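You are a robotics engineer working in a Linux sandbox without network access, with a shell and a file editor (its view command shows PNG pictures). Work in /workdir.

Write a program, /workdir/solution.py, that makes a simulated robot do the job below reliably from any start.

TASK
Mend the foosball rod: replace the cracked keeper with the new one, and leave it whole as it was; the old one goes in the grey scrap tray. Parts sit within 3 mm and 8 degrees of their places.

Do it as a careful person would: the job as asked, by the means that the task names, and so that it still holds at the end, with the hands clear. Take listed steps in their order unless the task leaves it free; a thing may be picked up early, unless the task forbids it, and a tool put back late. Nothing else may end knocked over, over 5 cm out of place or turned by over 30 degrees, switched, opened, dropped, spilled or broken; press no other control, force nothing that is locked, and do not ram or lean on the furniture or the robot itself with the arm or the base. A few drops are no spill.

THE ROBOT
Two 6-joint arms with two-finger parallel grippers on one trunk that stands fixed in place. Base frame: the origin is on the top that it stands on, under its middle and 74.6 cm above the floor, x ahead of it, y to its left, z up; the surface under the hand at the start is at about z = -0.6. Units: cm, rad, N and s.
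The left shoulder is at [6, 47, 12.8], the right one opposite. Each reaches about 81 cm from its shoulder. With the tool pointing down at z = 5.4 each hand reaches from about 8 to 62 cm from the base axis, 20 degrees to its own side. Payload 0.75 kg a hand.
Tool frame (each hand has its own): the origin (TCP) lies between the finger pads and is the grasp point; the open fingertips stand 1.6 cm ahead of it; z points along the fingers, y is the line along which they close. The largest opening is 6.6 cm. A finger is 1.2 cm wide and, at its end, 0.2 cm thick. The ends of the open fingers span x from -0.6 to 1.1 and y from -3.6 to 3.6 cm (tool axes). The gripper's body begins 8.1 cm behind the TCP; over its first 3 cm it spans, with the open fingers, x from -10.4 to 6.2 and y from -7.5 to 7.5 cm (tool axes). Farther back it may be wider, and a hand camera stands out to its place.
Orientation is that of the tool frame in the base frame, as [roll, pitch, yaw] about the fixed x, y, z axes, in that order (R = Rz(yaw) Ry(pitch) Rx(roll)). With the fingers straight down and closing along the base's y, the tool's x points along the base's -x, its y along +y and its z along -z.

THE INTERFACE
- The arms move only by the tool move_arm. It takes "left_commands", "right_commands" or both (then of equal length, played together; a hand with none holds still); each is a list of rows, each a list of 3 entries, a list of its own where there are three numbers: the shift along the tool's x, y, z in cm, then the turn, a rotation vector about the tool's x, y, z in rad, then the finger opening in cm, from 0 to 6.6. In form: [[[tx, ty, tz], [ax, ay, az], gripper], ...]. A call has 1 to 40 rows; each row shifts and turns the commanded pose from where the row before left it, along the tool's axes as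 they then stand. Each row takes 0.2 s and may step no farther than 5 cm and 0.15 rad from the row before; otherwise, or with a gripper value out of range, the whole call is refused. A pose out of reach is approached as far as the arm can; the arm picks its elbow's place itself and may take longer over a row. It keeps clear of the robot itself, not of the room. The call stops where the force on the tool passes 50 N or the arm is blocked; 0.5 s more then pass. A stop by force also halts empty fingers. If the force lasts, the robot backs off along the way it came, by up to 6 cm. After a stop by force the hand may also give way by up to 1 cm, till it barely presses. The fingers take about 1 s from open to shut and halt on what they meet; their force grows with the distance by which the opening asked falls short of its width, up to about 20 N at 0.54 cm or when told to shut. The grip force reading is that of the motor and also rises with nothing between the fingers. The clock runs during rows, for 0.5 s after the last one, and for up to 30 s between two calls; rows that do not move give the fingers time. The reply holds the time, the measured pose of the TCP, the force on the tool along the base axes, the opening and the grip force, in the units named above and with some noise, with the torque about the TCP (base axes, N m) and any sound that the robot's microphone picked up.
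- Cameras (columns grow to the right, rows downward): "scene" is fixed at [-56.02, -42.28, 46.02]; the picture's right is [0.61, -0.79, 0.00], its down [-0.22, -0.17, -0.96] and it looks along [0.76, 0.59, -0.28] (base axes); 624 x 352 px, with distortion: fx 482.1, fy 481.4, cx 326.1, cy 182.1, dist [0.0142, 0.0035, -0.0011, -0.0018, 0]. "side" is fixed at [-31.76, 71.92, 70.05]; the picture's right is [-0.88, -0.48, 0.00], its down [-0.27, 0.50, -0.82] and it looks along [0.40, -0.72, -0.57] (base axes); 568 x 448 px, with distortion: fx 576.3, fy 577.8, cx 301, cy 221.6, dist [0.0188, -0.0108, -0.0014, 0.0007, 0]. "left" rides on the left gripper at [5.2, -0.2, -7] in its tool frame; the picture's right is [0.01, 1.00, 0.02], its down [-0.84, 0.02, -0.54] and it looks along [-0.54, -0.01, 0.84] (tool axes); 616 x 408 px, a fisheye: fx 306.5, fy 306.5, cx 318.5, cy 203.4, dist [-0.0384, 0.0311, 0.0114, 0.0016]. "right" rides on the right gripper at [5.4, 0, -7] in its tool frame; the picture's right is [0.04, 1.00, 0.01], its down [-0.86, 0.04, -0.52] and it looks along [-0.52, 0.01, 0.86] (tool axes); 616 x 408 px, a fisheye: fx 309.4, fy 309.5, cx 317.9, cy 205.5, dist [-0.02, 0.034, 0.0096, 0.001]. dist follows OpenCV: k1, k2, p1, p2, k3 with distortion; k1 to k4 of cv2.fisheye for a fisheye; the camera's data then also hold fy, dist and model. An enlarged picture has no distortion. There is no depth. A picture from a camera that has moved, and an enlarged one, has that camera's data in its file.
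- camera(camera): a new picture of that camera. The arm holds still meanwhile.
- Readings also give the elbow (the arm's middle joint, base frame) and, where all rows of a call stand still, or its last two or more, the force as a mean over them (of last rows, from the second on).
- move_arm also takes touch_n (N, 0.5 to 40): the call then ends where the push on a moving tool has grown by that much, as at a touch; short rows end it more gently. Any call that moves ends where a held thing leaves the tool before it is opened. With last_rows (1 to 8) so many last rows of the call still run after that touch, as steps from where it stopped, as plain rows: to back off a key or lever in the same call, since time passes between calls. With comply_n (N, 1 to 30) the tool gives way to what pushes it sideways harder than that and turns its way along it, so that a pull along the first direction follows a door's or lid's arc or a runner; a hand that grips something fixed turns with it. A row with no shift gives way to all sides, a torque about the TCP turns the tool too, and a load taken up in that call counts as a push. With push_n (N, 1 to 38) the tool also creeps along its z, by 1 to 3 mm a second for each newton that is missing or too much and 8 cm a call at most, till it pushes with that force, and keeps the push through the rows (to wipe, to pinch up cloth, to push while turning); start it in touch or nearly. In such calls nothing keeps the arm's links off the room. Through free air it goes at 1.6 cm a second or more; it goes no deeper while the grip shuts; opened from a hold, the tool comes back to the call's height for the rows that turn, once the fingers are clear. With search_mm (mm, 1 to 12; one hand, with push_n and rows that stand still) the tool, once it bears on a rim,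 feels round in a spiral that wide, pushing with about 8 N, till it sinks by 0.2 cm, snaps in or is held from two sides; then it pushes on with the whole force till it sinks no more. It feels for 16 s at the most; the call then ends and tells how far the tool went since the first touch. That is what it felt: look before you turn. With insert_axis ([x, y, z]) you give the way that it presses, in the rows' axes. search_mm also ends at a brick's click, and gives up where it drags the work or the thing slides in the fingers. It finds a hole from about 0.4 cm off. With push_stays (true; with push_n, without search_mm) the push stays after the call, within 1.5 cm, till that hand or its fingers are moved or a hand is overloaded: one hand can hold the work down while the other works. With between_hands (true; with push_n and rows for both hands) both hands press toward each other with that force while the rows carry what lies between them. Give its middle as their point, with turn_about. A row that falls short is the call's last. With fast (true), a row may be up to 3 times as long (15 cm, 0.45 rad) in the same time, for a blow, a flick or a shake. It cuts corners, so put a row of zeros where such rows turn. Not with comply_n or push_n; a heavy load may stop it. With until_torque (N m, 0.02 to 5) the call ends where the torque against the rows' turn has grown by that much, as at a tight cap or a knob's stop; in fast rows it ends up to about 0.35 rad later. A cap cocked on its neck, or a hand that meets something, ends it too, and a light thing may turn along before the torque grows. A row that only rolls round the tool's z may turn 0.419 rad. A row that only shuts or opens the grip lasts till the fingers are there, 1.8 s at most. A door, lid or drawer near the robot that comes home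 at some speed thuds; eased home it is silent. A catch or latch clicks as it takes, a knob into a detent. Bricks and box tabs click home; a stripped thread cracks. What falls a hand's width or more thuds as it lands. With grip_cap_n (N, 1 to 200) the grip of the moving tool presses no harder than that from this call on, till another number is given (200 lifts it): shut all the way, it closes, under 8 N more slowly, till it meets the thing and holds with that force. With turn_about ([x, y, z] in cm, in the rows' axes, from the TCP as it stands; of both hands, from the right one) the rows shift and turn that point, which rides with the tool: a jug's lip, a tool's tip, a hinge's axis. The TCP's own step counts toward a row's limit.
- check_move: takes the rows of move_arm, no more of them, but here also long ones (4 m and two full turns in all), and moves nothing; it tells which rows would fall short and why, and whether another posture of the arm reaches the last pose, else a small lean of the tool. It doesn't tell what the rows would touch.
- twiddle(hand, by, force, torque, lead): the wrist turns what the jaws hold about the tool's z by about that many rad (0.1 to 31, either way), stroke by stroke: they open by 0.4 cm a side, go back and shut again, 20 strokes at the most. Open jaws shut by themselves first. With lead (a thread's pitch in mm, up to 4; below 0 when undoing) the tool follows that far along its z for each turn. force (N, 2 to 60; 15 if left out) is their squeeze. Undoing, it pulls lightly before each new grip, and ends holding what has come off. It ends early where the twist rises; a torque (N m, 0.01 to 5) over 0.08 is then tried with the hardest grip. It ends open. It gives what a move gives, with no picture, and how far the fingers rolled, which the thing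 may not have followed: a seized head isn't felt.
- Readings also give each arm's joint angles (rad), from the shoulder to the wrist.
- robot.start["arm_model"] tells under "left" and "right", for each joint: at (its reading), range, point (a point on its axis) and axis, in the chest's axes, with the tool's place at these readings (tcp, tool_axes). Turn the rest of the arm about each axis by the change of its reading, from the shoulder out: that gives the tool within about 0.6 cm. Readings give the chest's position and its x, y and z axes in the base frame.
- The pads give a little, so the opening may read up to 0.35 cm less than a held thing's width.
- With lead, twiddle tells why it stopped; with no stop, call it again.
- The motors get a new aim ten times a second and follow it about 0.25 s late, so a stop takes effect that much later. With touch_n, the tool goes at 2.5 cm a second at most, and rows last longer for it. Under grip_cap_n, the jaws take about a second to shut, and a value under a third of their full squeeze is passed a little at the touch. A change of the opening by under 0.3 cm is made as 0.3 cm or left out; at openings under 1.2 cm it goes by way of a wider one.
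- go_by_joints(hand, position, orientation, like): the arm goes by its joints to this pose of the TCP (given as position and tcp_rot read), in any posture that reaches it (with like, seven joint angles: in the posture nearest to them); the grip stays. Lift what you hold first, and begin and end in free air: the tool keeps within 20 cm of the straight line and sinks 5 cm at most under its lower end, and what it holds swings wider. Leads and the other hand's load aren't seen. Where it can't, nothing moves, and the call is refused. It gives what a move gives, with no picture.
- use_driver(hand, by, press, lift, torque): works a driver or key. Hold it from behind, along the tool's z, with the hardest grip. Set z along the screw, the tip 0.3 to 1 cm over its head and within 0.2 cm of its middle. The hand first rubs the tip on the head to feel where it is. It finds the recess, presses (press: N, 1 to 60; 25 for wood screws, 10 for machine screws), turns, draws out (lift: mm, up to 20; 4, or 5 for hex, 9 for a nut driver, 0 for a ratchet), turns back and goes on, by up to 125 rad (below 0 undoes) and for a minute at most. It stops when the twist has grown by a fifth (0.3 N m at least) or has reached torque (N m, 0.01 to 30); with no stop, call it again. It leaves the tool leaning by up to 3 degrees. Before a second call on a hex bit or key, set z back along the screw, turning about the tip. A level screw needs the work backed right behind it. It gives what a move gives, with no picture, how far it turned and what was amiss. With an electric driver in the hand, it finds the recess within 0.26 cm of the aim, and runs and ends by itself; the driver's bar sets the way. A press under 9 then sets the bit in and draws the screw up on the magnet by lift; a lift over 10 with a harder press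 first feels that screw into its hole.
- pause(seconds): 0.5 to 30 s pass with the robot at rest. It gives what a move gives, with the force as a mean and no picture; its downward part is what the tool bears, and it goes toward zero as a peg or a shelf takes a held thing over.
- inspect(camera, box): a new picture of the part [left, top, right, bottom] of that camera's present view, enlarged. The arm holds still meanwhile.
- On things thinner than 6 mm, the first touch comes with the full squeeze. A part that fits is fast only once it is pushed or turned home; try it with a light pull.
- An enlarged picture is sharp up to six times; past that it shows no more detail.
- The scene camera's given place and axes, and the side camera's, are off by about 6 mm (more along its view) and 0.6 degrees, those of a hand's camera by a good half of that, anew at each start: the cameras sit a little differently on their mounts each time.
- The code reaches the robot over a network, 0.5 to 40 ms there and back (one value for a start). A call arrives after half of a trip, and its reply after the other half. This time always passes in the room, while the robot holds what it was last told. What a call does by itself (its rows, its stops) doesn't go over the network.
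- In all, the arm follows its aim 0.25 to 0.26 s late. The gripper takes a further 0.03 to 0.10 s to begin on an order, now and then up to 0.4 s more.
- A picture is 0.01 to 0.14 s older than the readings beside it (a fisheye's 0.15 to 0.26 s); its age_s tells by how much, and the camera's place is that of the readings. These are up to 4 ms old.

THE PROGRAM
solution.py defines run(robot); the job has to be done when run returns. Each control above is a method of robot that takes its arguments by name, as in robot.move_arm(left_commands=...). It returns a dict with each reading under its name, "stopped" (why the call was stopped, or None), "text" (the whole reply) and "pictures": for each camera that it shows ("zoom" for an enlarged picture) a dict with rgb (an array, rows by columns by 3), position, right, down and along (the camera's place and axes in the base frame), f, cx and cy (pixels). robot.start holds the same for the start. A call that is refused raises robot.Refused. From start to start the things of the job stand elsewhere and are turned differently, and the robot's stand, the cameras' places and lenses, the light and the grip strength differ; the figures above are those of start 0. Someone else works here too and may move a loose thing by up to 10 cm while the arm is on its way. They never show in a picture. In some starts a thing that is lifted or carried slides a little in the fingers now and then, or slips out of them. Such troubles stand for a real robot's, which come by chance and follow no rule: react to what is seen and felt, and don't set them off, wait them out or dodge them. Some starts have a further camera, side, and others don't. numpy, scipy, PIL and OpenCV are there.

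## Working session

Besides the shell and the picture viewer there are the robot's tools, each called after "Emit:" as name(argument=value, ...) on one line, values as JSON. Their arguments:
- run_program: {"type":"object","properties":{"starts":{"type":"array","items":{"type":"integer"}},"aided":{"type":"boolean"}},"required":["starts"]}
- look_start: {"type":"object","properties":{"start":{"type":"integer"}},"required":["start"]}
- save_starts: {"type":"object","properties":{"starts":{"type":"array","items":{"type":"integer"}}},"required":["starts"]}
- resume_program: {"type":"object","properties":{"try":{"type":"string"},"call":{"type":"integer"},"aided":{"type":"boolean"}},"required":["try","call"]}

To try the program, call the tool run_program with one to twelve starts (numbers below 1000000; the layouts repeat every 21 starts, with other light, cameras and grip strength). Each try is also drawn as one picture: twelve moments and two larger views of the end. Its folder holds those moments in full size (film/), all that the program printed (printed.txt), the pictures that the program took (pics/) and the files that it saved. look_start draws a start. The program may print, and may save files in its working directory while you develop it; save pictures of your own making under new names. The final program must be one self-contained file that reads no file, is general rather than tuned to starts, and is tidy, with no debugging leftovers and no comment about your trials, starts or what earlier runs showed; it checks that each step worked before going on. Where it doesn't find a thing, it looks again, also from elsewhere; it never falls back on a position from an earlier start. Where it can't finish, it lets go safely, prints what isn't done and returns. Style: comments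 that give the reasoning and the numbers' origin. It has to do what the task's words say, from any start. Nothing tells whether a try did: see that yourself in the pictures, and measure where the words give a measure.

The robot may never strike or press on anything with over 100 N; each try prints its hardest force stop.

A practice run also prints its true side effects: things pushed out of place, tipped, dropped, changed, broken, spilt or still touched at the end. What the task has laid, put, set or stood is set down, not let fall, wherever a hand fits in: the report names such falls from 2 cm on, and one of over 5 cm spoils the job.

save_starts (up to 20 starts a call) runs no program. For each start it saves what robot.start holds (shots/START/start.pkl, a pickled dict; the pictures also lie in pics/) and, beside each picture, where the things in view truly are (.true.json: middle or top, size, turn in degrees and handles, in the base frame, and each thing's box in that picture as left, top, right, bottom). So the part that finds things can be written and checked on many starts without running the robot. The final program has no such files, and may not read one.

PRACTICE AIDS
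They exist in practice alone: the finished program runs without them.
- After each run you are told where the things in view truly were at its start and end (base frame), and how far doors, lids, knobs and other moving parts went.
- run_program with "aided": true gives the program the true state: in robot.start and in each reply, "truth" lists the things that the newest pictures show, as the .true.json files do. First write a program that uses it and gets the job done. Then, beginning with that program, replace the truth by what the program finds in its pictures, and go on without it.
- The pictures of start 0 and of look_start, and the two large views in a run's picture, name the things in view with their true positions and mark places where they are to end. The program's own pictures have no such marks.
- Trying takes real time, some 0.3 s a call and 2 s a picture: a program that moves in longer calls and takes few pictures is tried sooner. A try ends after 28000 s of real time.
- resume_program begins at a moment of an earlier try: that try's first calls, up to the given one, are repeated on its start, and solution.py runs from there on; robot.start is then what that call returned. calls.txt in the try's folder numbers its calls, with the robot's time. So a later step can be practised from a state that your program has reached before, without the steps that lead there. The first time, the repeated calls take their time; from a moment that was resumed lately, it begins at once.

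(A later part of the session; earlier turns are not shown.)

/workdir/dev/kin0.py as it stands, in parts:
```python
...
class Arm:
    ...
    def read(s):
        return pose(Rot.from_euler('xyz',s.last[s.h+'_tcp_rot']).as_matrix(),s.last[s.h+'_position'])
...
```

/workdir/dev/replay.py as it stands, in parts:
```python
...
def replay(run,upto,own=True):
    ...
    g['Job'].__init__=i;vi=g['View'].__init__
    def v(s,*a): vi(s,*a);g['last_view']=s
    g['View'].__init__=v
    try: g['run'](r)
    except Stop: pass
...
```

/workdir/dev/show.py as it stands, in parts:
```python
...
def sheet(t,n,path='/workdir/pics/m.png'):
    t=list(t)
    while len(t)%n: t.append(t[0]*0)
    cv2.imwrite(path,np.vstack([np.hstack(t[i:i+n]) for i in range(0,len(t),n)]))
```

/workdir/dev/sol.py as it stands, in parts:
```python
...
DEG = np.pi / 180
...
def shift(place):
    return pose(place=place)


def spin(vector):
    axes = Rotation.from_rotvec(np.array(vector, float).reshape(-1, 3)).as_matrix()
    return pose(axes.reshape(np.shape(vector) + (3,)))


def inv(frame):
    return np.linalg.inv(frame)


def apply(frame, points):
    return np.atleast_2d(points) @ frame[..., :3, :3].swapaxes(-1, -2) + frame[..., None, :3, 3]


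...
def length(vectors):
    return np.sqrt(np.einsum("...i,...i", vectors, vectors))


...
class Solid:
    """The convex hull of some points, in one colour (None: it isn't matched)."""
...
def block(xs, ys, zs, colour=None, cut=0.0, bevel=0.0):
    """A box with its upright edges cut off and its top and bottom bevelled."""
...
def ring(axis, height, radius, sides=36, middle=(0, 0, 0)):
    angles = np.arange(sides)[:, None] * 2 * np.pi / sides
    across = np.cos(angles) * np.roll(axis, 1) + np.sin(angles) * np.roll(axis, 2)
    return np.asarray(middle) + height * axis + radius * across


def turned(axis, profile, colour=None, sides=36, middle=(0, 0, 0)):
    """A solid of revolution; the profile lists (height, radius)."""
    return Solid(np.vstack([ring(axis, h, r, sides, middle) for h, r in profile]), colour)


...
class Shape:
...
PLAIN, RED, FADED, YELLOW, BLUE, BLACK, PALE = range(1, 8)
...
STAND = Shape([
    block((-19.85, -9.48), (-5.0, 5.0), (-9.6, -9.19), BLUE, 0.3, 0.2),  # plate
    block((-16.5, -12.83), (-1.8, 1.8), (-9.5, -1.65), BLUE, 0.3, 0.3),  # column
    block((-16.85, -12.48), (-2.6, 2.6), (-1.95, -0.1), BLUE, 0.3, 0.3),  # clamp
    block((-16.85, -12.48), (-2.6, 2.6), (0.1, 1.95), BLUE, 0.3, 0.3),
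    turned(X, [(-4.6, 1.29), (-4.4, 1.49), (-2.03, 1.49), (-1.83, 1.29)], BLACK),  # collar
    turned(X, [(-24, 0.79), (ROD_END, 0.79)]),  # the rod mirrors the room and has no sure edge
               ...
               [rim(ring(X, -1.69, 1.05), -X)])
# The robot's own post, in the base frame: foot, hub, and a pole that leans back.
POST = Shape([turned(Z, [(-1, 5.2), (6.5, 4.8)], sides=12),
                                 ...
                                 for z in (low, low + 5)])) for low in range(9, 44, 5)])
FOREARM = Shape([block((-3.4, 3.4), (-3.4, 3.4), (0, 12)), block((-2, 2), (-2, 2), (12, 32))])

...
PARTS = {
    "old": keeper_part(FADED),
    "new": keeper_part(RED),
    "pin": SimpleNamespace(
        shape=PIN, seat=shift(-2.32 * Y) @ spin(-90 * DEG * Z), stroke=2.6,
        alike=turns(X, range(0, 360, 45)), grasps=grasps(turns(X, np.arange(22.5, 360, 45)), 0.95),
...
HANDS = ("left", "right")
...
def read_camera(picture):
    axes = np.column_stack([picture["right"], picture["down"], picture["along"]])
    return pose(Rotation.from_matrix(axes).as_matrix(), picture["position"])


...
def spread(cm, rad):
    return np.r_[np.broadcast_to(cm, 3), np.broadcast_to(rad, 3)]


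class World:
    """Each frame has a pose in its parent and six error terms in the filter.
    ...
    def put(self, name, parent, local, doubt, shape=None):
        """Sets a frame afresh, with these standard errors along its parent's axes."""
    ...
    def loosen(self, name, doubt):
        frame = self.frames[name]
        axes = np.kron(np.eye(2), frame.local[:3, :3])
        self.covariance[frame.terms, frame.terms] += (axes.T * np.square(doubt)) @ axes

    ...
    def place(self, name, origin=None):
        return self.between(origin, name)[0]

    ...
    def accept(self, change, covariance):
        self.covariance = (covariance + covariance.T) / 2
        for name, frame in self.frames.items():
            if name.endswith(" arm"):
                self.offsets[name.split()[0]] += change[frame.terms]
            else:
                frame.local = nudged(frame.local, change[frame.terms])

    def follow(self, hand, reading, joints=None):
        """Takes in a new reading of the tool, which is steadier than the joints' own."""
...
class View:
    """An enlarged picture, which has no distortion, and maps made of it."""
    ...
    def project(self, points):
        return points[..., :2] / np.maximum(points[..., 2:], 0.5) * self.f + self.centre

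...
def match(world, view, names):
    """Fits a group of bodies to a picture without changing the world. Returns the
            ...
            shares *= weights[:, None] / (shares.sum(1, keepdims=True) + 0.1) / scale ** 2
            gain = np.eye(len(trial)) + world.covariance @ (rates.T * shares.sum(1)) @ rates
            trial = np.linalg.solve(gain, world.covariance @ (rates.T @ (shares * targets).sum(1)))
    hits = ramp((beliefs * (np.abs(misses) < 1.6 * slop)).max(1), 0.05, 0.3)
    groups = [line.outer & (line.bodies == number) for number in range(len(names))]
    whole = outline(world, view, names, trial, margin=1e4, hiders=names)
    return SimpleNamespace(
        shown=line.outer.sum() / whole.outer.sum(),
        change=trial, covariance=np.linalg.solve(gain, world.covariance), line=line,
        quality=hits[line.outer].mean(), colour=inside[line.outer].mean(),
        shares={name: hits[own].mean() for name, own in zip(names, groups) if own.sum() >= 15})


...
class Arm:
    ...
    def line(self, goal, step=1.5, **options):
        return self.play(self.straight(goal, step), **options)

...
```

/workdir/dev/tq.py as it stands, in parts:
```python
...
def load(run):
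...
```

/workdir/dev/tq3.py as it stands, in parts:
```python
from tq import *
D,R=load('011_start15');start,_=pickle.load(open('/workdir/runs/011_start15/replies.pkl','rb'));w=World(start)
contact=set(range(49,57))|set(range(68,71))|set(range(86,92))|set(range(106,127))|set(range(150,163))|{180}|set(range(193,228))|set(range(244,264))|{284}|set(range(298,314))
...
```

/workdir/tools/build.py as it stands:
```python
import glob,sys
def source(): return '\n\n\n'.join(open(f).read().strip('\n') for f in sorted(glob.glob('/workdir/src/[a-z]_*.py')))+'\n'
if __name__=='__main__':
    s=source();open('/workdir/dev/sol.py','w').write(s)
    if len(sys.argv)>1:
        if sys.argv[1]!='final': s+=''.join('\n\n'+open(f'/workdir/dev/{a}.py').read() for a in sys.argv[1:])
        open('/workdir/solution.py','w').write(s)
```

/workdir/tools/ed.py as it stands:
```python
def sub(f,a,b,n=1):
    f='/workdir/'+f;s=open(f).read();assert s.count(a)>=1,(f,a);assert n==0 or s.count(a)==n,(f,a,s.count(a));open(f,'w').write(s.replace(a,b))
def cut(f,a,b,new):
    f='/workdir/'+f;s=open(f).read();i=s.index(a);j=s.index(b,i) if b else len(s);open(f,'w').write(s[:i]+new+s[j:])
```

View /workdir/pics/m.png

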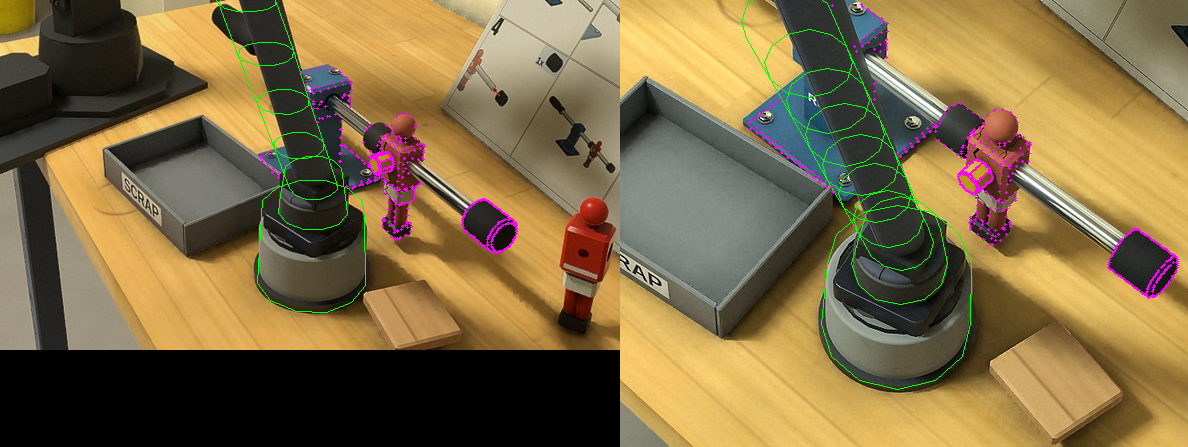

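```bash
cd /workdir/dev && export OMP_NUM_THREADS=1 && cat > x2.py <<'E'
import pickle,re,json
from sol import *
s,out=pickle.load(open('../runs/012_start12/chk.pkl','rb'))
P2=Shape([turned(Z, [(-1, 5.0), (4.5, 4.6), (6.5, 4.3)], sides=12),
              block((-2.2,2.2),(-2.2,2.2),(6.5,10.5))]
             + [Solid(np.vstack([ring(Z, z, 2.0, 12, (-0.34 * (z - 10), 0, 0))
                                 for z in (low, low + 5)])) for low in range(10, 45, 5)])
ims=[]
w=World(s);w.put('stand',None,shift((9.4,-2.4,9.2))@spin(-104*DEG*Z),spread(.03,.003),STAND)
for nm in ('old','pin','bumper'): w.put(nm,'stand',PARTS[nm].seat,spread(.01,.001),PARTS[nm].shape)
for n in (7,8,5,6):
    j=json.load(open(f'../runs/012_start12/pics/00{n}_zoom.json'));im=cv2.imread(f'../runs/012_start12/pics/00{n}_zoom.png');j['rgb']=im[:,:,::-1];cam=['left','right','scene','side'][n-5]
    v=View(cam,j)
    if cam in HANDS:
        w.follow(cam,read_camera(j)@inv(w.mounts[cam]),np.array([1,0,1.5,0,1.5,-1.]));f=match(w,v,[cam]);w.accept(f.change,f.covariance)
    f=match(w,v,['stand','old','pin','bumper']);print(f.shares);w.accept(f.change,f.covariance)
    c=v.project(apply(inv(w.place(v.eye)),[(-1,0,10)]))[0];k=24/(v.f/length(w.place(v.eye)[:3,3]-(0,0,10)))
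    A=np.array([[k,0,200-k*c[0]],[0,k,300-k*c[1]]]);im=cv2.warpAffine((255*(im/255)**.6).astype(np.uint8),A,(400,560))
    for so in P2.solids:
        px=v.project(apply(inv(w.place(v.eye)),so.corners))*k+A[:,2];cv2.polylines(im,[cv2.convexHull(px.astype(np.int32))],True,(0,255,0),1)
    ims.append(im[:,40:360])
cv2.imwrite('../pics/m.png',np.hstack(ims))
E
python3 x2.py
```

```text
{'stand': np.float32(0.82178617), 'old': np.float32(0.9509629), 'pin': np.float32(1.0), 'bumper': np.float32(0.99834394)}
{'stand': np.float32(0.8003666), 'old': np.float32(0.96875), 'pin': np.float32(0.98039216), 'bumper': np.float32(1.0)}
{'stand': np.float32(0.65906584), 'old': np.float32(0.92154795), 'pin': np.float32(0.8484849), 'bumper': np.float32(0.9166667)}
{'stand': np.float32(0.73695034), 'old': np.float32(0.9832722), 'pin': np.float32(1.0), 'bumper': np.float32(0.99338883)}
```

View /workdir/pics/m.png

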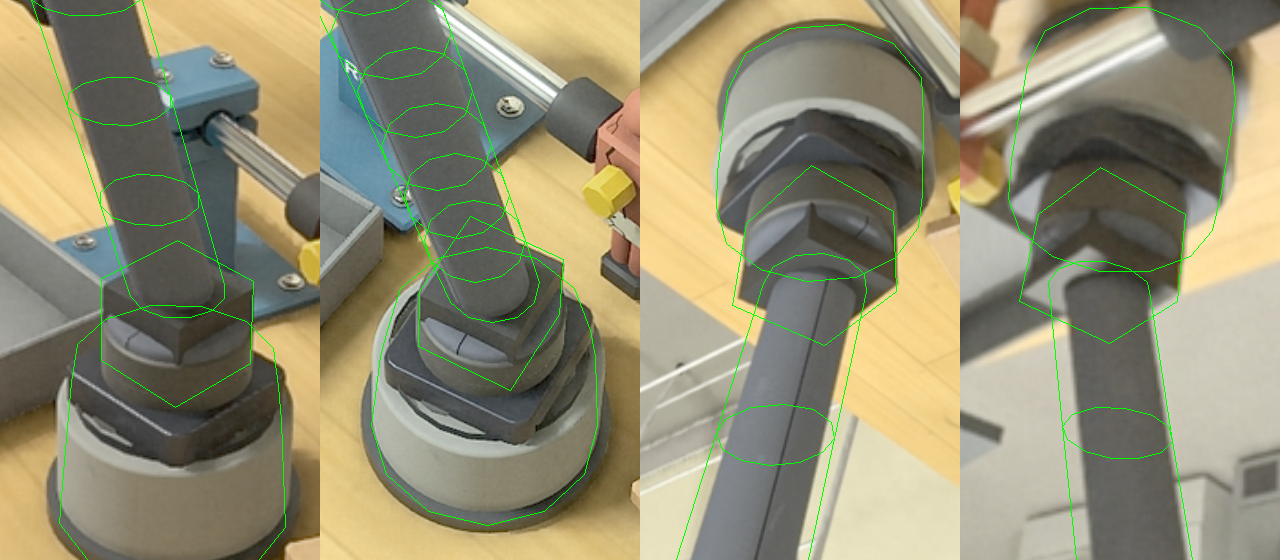

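```bash
cd /workdir && export OMP_NUM_THREADS=1 && cat tools/ed.py dev/show.py && python3 - <<'E'
import sys;sys.path.insert(0,'tools')
from ed import *
sub('src/d_vision.py',"covariance), line=line,","covariance), line=line, hits=hits,") if False else None
E
cd dev && cat > x3.py <<'E'
import pickle,re,json
src=open('sol.py').read().replace("line=line,","line=line,hits=hits,");exec(src)
s,out=pickle.load(open('../runs/012_start12/chk.pkl','rb'))
ims=[]
w=World(s);w.put('stand',None,shift((9.4,-2.4,9.2))@spin(-104*DEG*Z),spread(.03,.003),STAND)
for nm in ('old','pin','bumper'): w.put(nm,'stand',PARTS[nm].seat,spread(.01,.001),PARTS[nm].shape)
for n in (7,8,5):
    j=json.load(open(f'../runs/012_start12/pics/00{n}_zoom.json'));im=cv2.imread(f'../runs/012_start12/pics/00{n}_zoom.png');j['rgb']=im[:,:,::-1];cam=['left','right','scene','side'][n-5]
    v=View(cam,j)
    if cam in HANDS:
        w.follow(cam,read_camera(j)@inv(w.mounts[cam]),np.array([1,0,1.5,0,1.5,-1.]));f=match(w,v,[cam]);w.accept(f.change,f.covariance)
    f=match(w,v,['stand','old','pin','bumper']);print(f.shares);w.accept(f.change,f.covariance)
    m=apply(w.place('stand',v.eye),[(-14.6,0,-4)]);c=v.project(m)[0];k=36/(v.f/m[0,2])
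    A=np.array([[k,0,210-k*c[0]],[0,k,280-k*c[1]]]);im=cv2.warpAffine((255*(im/255)**.8).astype(np.uint8),A,(420,560))
    for p,h,o in zip(f.line.pixels*k+A[:,2],f.hits,f.line.outer):
        if o: cv2.circle(im,tuple(p.round().astype(int)),2,(0,255,0) if h>.5 else (0,0,255),-1)
    ims.append(im)
cv2.imwrite('../pics/m.png',np.hstack(ims))
E
python3 x3.py
```

```text
def sub(f,a,b,n=1):
    f='/workdir/'+f;s=open(f).read();assert s.count(a)>=1,(f,a);assert n==0 or s.count(a)==n,(f,a,s.count(a));open(f,'w').write(s.replace(a,b))
def cut(f,a,b,new):
    f='/workdir/'+f;s=open(f).read();i=s.index(a);j=s.index(b,i) if b else len(s);open(f,'w').write(s[:i]+new+s[j:])
import cv2,numpy as np
def overlay(view,line,text='',crop=True,size=300):
    im=view.rgb[:,:,::-1].astype(np.uint8).copy();px=line.pixels if line is not None else np.zeros((0,2))
    if crop and len(px): lo=px.min(0);hi=px.max(0);c=(lo+hi)/2;r=(hi-lo).max()*.6+10
    else: c=view.size/2;r=view.size.max()/2
    k=size/2/r;M=np.array([[k,0,size/2-k*c[0]],[0,k,size/2-k*c[1]]]);im=cv2.warpAffine(im,M,(size,size))
    for u,o in zip(px*k+M[:,2],line.outer if line is not None else []):
        a=np.round(u).astype(int)
        if (a>=0).all() and (a<size).all(): im[a[1],a[0]]=(0,255,0) if o else (255,255,0)
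    cv2.putText(im,text,(2,12),0,.42,(0,0,0),3);cv2.putText(im,text,(2,12),0,.42,(0,255,255),1);return im
def sheet(t,n,path='/workdir/pics/m.png'):
    t=list(t)
    while len(t)%n: t.append(t[0]*0)
    cv2.imwrite(path,np.vstack([np.hstack(t[i:i+n]) for i in range(0,len(t),n)]))
{'stand': np.float32(0.82178617), 'old': np.float32(0.9509629), 'pin': np.float32(1.0), 'bumper': np.float32(0.99834394)}
{'stand': np.float32(0.8003666), 'old': np.float32(0.96875), 'pin': np.float32(0.98039216), 'bumper': np.float32(1.0)}
{'stand': np.float32(0.65906584), 'old': np.float32(0.92154795), 'pin': np.float32(0.8484849), 'bumper': np.float32(0.9166667)}
```

View /workdir/pics/m.png

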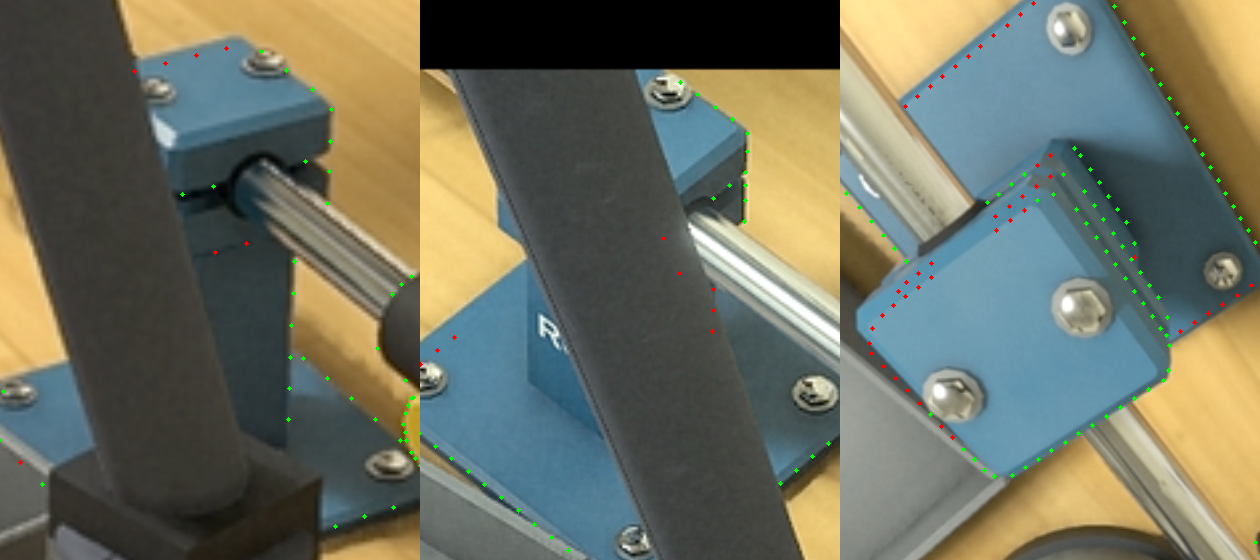

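```bash
cd /workdir && export OMP_NUM_THREADS=1 && python3 - <<'E'
import sys;sys.path.insert(0,'tools')
from ed import *
cut('src/b_things.py',"# The robot's own post","FOREARM =",'''# The robot's own post, in the base frame: foot, collar, hub, and a pole that leans back.
POST = Shape([turned(Z, [(-1, 5.3), (4.5, 5.0), (6.2, 4.5)], sides=12),
              turned(Z, [(6.2, 3.1), (7.8, 3.0)], sides=12),
              block((-2.2, 2.2), (-2.2, 2.2), (7.8, 10.5))]
             + [Solid(np.vstack([ring(Z, z, 2.0, 12, (-0.34 * (z - 10), 0, 0))
                                 for z in (low, low + 5)])) for low in range(10, 45, 5)])
''')
E
python3 tools/build.py; cd dev && cat > x4.py <<'E'
import pickle,re,json,glob,copy,os
src=open('sol.py').read().replace("line=line,","line=line,hits=hits,soft=(beliefs*np.exp(-.5*(misses/slop/1.3)**2)).max(1),");exec(src)
def stand(p):
    return Shape([block((p[0],p[1]),(-p[2],p[2]),(p[3],p[4]),BLUE,.3,p[13]),block((p[5],p[6]),(-p[7],p[7]),(-9.5,-1.65),BLUE,.3,.3),
      block((p[8],p[9]),(-p[10],p[10]),(-p[11],-p[14]),BLUE,.3,.3),block((p[8],p[9]),(-p[10],p[10]),(p[14],p[12]),BLUE,.3,.3)]+STAND.solids[4:])
p=np.array([-20.4,-9.5,5,-10,-9.3,-17,-13,1.8,-17.5,-12.5,2.6,1.95,1.95,.2,.1])
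N=['stand','old','pin','bumper'];cases=[]
for run,st,K,yaw,files in (('012_start12',pickle.load(open('../runs/012_start12/chk.pkl','rb'))[0],(9.4,-2.4,9.2),-104,[(7,'scene'),(8,'side'),(5,'left'),(6,'right')]),
   ('011_start15',pickle.load(open('../runs/011_start15/replies.pkl','rb'))[0],(19,-1.5,9.3),-94,None)):
    if files is None:
        R=pickle.load(open('../runs/011_start15/replies.pkl','rb'))[1];cams=[a['camera'] for k,a,o in R[:34] if k=='inspect']
        fs=sorted(int(os.path.basename(f)[:3]) for f in glob.glob(f'../runs/{run}/pics/*zoom.png'));files=sorted(zip(fs,cams),key=lambda t:t[1] in HANDS)
    w=World(st);w.put('stand',None,shift(K)@spin(yaw*DEG*Z),spread(.03,(0,0,.003)),stand(p))
    for nm in N[1:]: w.put(nm,'stand',PARTS[nm].seat,spread(.01,.001),PARTS[nm].shape)
    for n,cam in files:
        j=json.load(open(f'../runs/{run}/pics/{n:03d}_zoom.json'));j['rgb']=cv2.imread(f'../runs/{run}/pics/{n:03d}_zoom.png')[:,:,::-1];v=View(cam,j)
        if cam in HANDS:
            w.follow(cam,read_camera(j)@inv(w.mounts[cam]),np.array([1,0,1.5,0,1.5,-1.]));f=match(w,v,[cam]);w.accept(f.change,f.covariance)
        f=match(w,v,N)
        if f and f.quality>.6:
            w.accept(f.change,f.covariance);nb=(f.line.colours==BLUE).sum()
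            if nb>90 and 'old' in f.shares:
                u=copy.deepcopy(w);u.covariance*=0;u.loosen(v.eye,spread(.03,.001));cases.append((u,v));print(run,n,cam,nb,round(f.shares['stand'],2))
search=lambda w,v,n:np.zeros(len(w.covariance))
def score(p):
    S=stand(p);t=[]
    for u,v in cases:
        u.frames['stand'].shape=S;f=match(u,v,N);t.append(f.soft.mean())
    return np.mean(t)
b=score(p);print(b)
for step in (.2,.1,.1,.05):
    for i in range(len(p)):
        for sg in (1,-1):
            while True:
                q=p.copy();q[i]+=sg*step
                if q[13]<0 or q[14]<0 or q[3]<-10.01 or q[4]-q[3]<2*q[13]:break
                s=score(q)
                if s>b+3e-4:b,p=s,q
                else:break
    print(b,p.round(2).tolist(),flush=True)
E
timeout 560 python3 x4.py
```

```text
012_start12 7 scene 96 0.87
012_start12 8 side 128 0.83
012_start12 5 left 333 0.9
011_start15 7 scene 143 0.99
011_start15 8 scene 249 0.9
011_start15 9 scene 253 0.93
011_start15 10 scene 219 0.9
011_start15 11 scene 243 0.88
011_start15 12 scene 249 0.9
011_start15 13 scene 259 0.9
011_start15 14 scene 333 0.76
011_start15 15 side 168 0.92
011_start15 16 side 108 0.91
011_start15 19 scene 143 0.97
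011_start15 23 scene 312 0.91
011_start15 36 scene 223 0.89
011_start15 6 right 117 0.87
011_start15 18 right 116 0.87Traceback (most recent call last):
  File "/workdir/dev/x4.py", line 18, in <module>
    w.follow(cam,read_camera(j)@inv(w.mounts[cam]),np.array([1,0,1.5,0,1.5,-1.]));f=match(w,v,[cam]);w.accept(f.change,f.covariance)
                                                                                                              ^^^^^^^^
AttributeError: 'NoneType' object has no attribute 'change'
```

```bash
cd /workdir/dev && export OMP_NUM_THREADS=1 && sed -i "s/files=sorted(zip(fs,cams),key=lambda t:t\[1\] in HANDS)/files=sorted([t for t in zip(fs,cams) if t[0] in (13,14,15,6)],key=lambda t:t[1] in HANDS)/" x4.py && timeout 560 python3 x4.py
```

```text
012_start12 7 scene 96 0.87
012_start12 8 side 128 0.83
012_start12 5 left 333 0.9
011_start15 13 scene 259 0.84
011_start15 14 scene 333 0.78
011_start15 15 side 169 0.91
011_start15 6 right 117 0.87
0.6885561071928167
0.6987466881418841 [-20.4, -9.5, 5.0, -10.0, -9.3, -17.2, -12.8, 1.8, -17.5, -12.5, 2.6, 1.95, 1.95, 0.0, 0.1]
0.7101323455507921 [-20.4, -9.5, 5.0, -9.8, -9.4, -17.1, -12.8, 1.8, -17.5, -12.5, 2.6, 1.95, 1.95, 0.0, 0.1]
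0.7101323455507921 [-20.4, -9.5, 5.0, -9.8, -9.4, -17.1, -12.8, 1.8, -17.5, -12.5, 2.6, 1.95, 1.95, 0.0, 0.1]
0.7131894220855309 [-20.4, -9.45, 5.0, -9.8, -9.4, -17.1, -12.85, 1.8, -17.5, -12.5, 2.6, 1.95, 1.95, 0.0, 0.1]
```

```bash
cd /workdir && export OMP_NUM_THREADS=1 && python3 - <<'E'
import sys;sys.path.insert(0,'tools')
from ed import *
cut('src/b_things.py',"    block((-19.85","    turned(X, [(-4.6",'''    block((-20.45, -9.5), (-5.0, 5.0), (-10, -9.4), BLUE, 0.3),  # plate
    block((-17.15, -12.85), (-1.8, 1.8), (-9.8, -1.65), BLUE, 0.3, 0.3),  # column
    block((-17.5, -12.5), (-2.6, 2.6), (-1.95, -0.1), BLUE, 0.3, 0.3),  # clamp
    block((-17.5, -12.5), (-2.6, 2.6), (0.1, 1.95), BLUE, 0.3, 0.3),
''')
E
python3 tools/build.py; grep "pic " runs/011_start15/log.txt | awk '$1>185&&$1<193||$1>234&&$1<244||$1>56&&$1<60'; cd dev; cat > x5.py <<'E'
import pickle,copy,sys
sys.path.insert(0,'/workdir/dev')
import replay as rp
src=open('replay.py').read().replace("def v(s,*a): vi(s,*a);g['last_view']=s","def v(s,*a):\n        if 'last_view' in g: KEEP[g['ln']]=(g['last_view'].rgb,g['last_view'].f,g['last_view'].centre,{k:g['job'].world.place(k,g['last_view'].eye) for k in ('stand','pin','new')})\n        vi(s,*a);g['last_view']=s;g['ln']=r.n")
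KEEP={};exec(src);replay('011_start15',262)
pickle.dump({k:(v[0].astype('uint8'),)+v[1:] for k,v in KEEP.items()},open('/tmp/keep.pkl','wb'))
E
python3 x5.py; cat > x6.py <<'E'
from sol import *
from show import sheet
import pickle
K=pickle.load(open('/tmp/keep.pkl','rb'));t=[]
for n,fr,c in ((130,'stand',12.5),(131,'stand',12.5),(129,'stand',12.5),(95,'pin',-2),(96,'pin',-2),(94,'pin',-2)):
    rgb,f,ce,P=K[n];pr=lambda p:(lambda q:q[:,:2]/q[:,2:]*f+ce)(apply(P[fr],p))
    k=70/(f/apply(P[fr],[(c,0,0)])[0,2]);m=pr([(c,0,0)])[0];A=np.array([[k,0,200-k*m[0]],[0,k,200-k*m[1]]])
    im=cv2.warpAffine((255*(rgb[:,:,::-1]/255)**.8).astype(np.uint8),A,(400,400),flags=cv2.INTER_CUBIC)
    for x,r in ([(11.5,.79),(12.5,.79),(13.5,.79)] if fr=='stand' else [(-3.5,.13),(-2.9,.3),(-1.9,.3),(-.8,.3)]):
        for p in pr(ring(X,x,r,24))*k+A[:,2]: cv2.circle(im,tuple(p.round().astype(int)),1,(0,255,0),-1)
    t.append(im)
sheet(t,3)
E
python3 x6.py
```

```text
57 pic right remove_bumper>take_off>check_hold
58 pic scene remove_bumper>take_off>check_hold
59 pic side remove_bumper>take_off>check_hold
186 pic right put_on>carry>check_hold
187 pic scene put_on>carry>check_hold
188 pic side put_on>carry>check_hold
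190 pic right put_on>check_hold
191 pic scene put_on>check_hold
192 pic side put_on>check_hold
235 pic left put_on>carry>check_hold
236 pic scene put_on>carry>check_hold
237 pic side put_on>carry>check_hold
241 pic left put_on>check_hold
242 pic scene put_on>check_hold
243 pic side put_on>check_hold
```

View /workdir/pics/m.png

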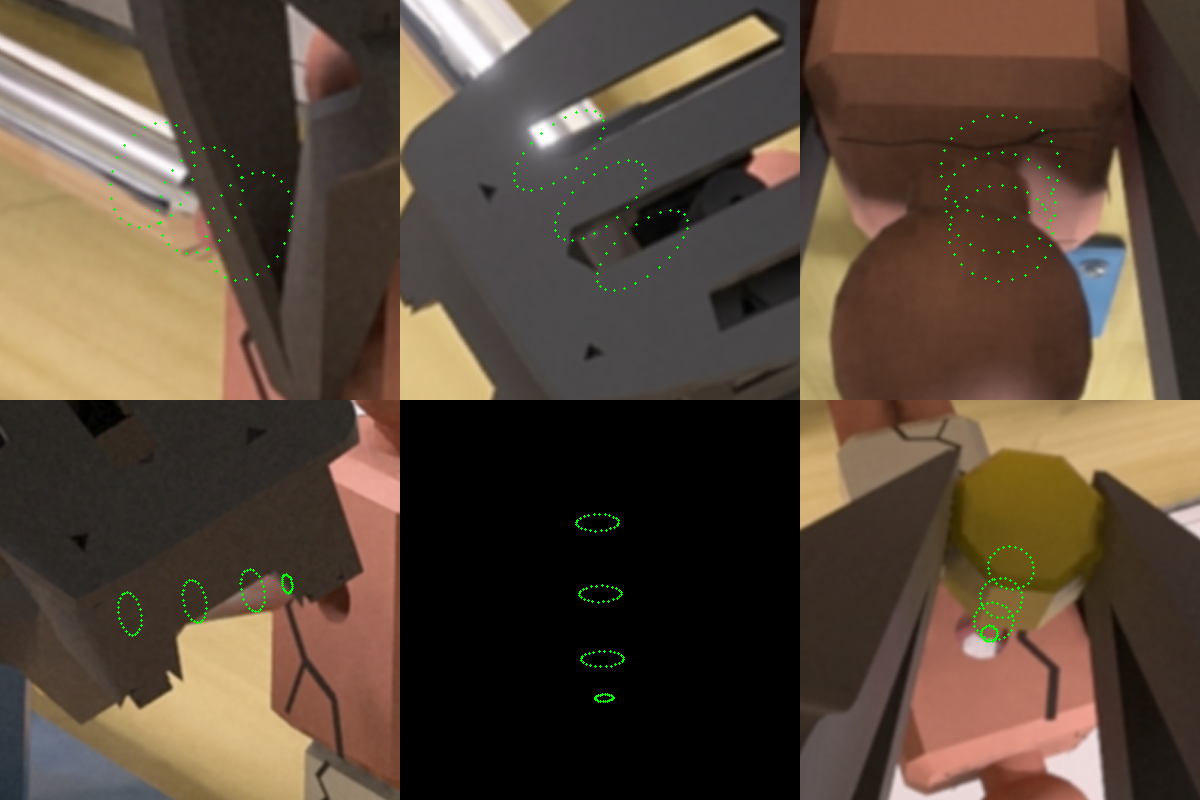

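```bash
cd /workdir/dev && export OMP_NUM_THREADS=1 && python3 - <<'E'
from sol import *
import pickle
K=pickle.load(open('/tmp/keep.pkl','rb'))
for n,(rgb,f,ce,P) in K.items():
    q=apply(P['stand'],[(12.5,0,0)])[0];p=q[:2]/q[2]*f+ce
    if n>60 and q[2]>0 and (p>10).all() and (p<np.array(rgb.shape[1::-1])-10).all(): print(n,round(f/q[2]),end='; ')
E
sed -i "s/for n,fr,c in .*/for n,fr,c in [(n,'stand',12.5) for n in (167,168,173,174,187)]+[(242,'pin',-2)]:/" x6.py; python3 x6.py
```

```text
107 30; 129 30; 130 23; 131 23; 132 9; 167 20; 168 24; 172 17; 173 21; 174 24; 176 23; 179 23; 181 22; 183 27; 186 27; 187 22; 188 23; 190 30; 191 22; 192 23; 225 20; 226 25; 230 20; 231 25; 
```

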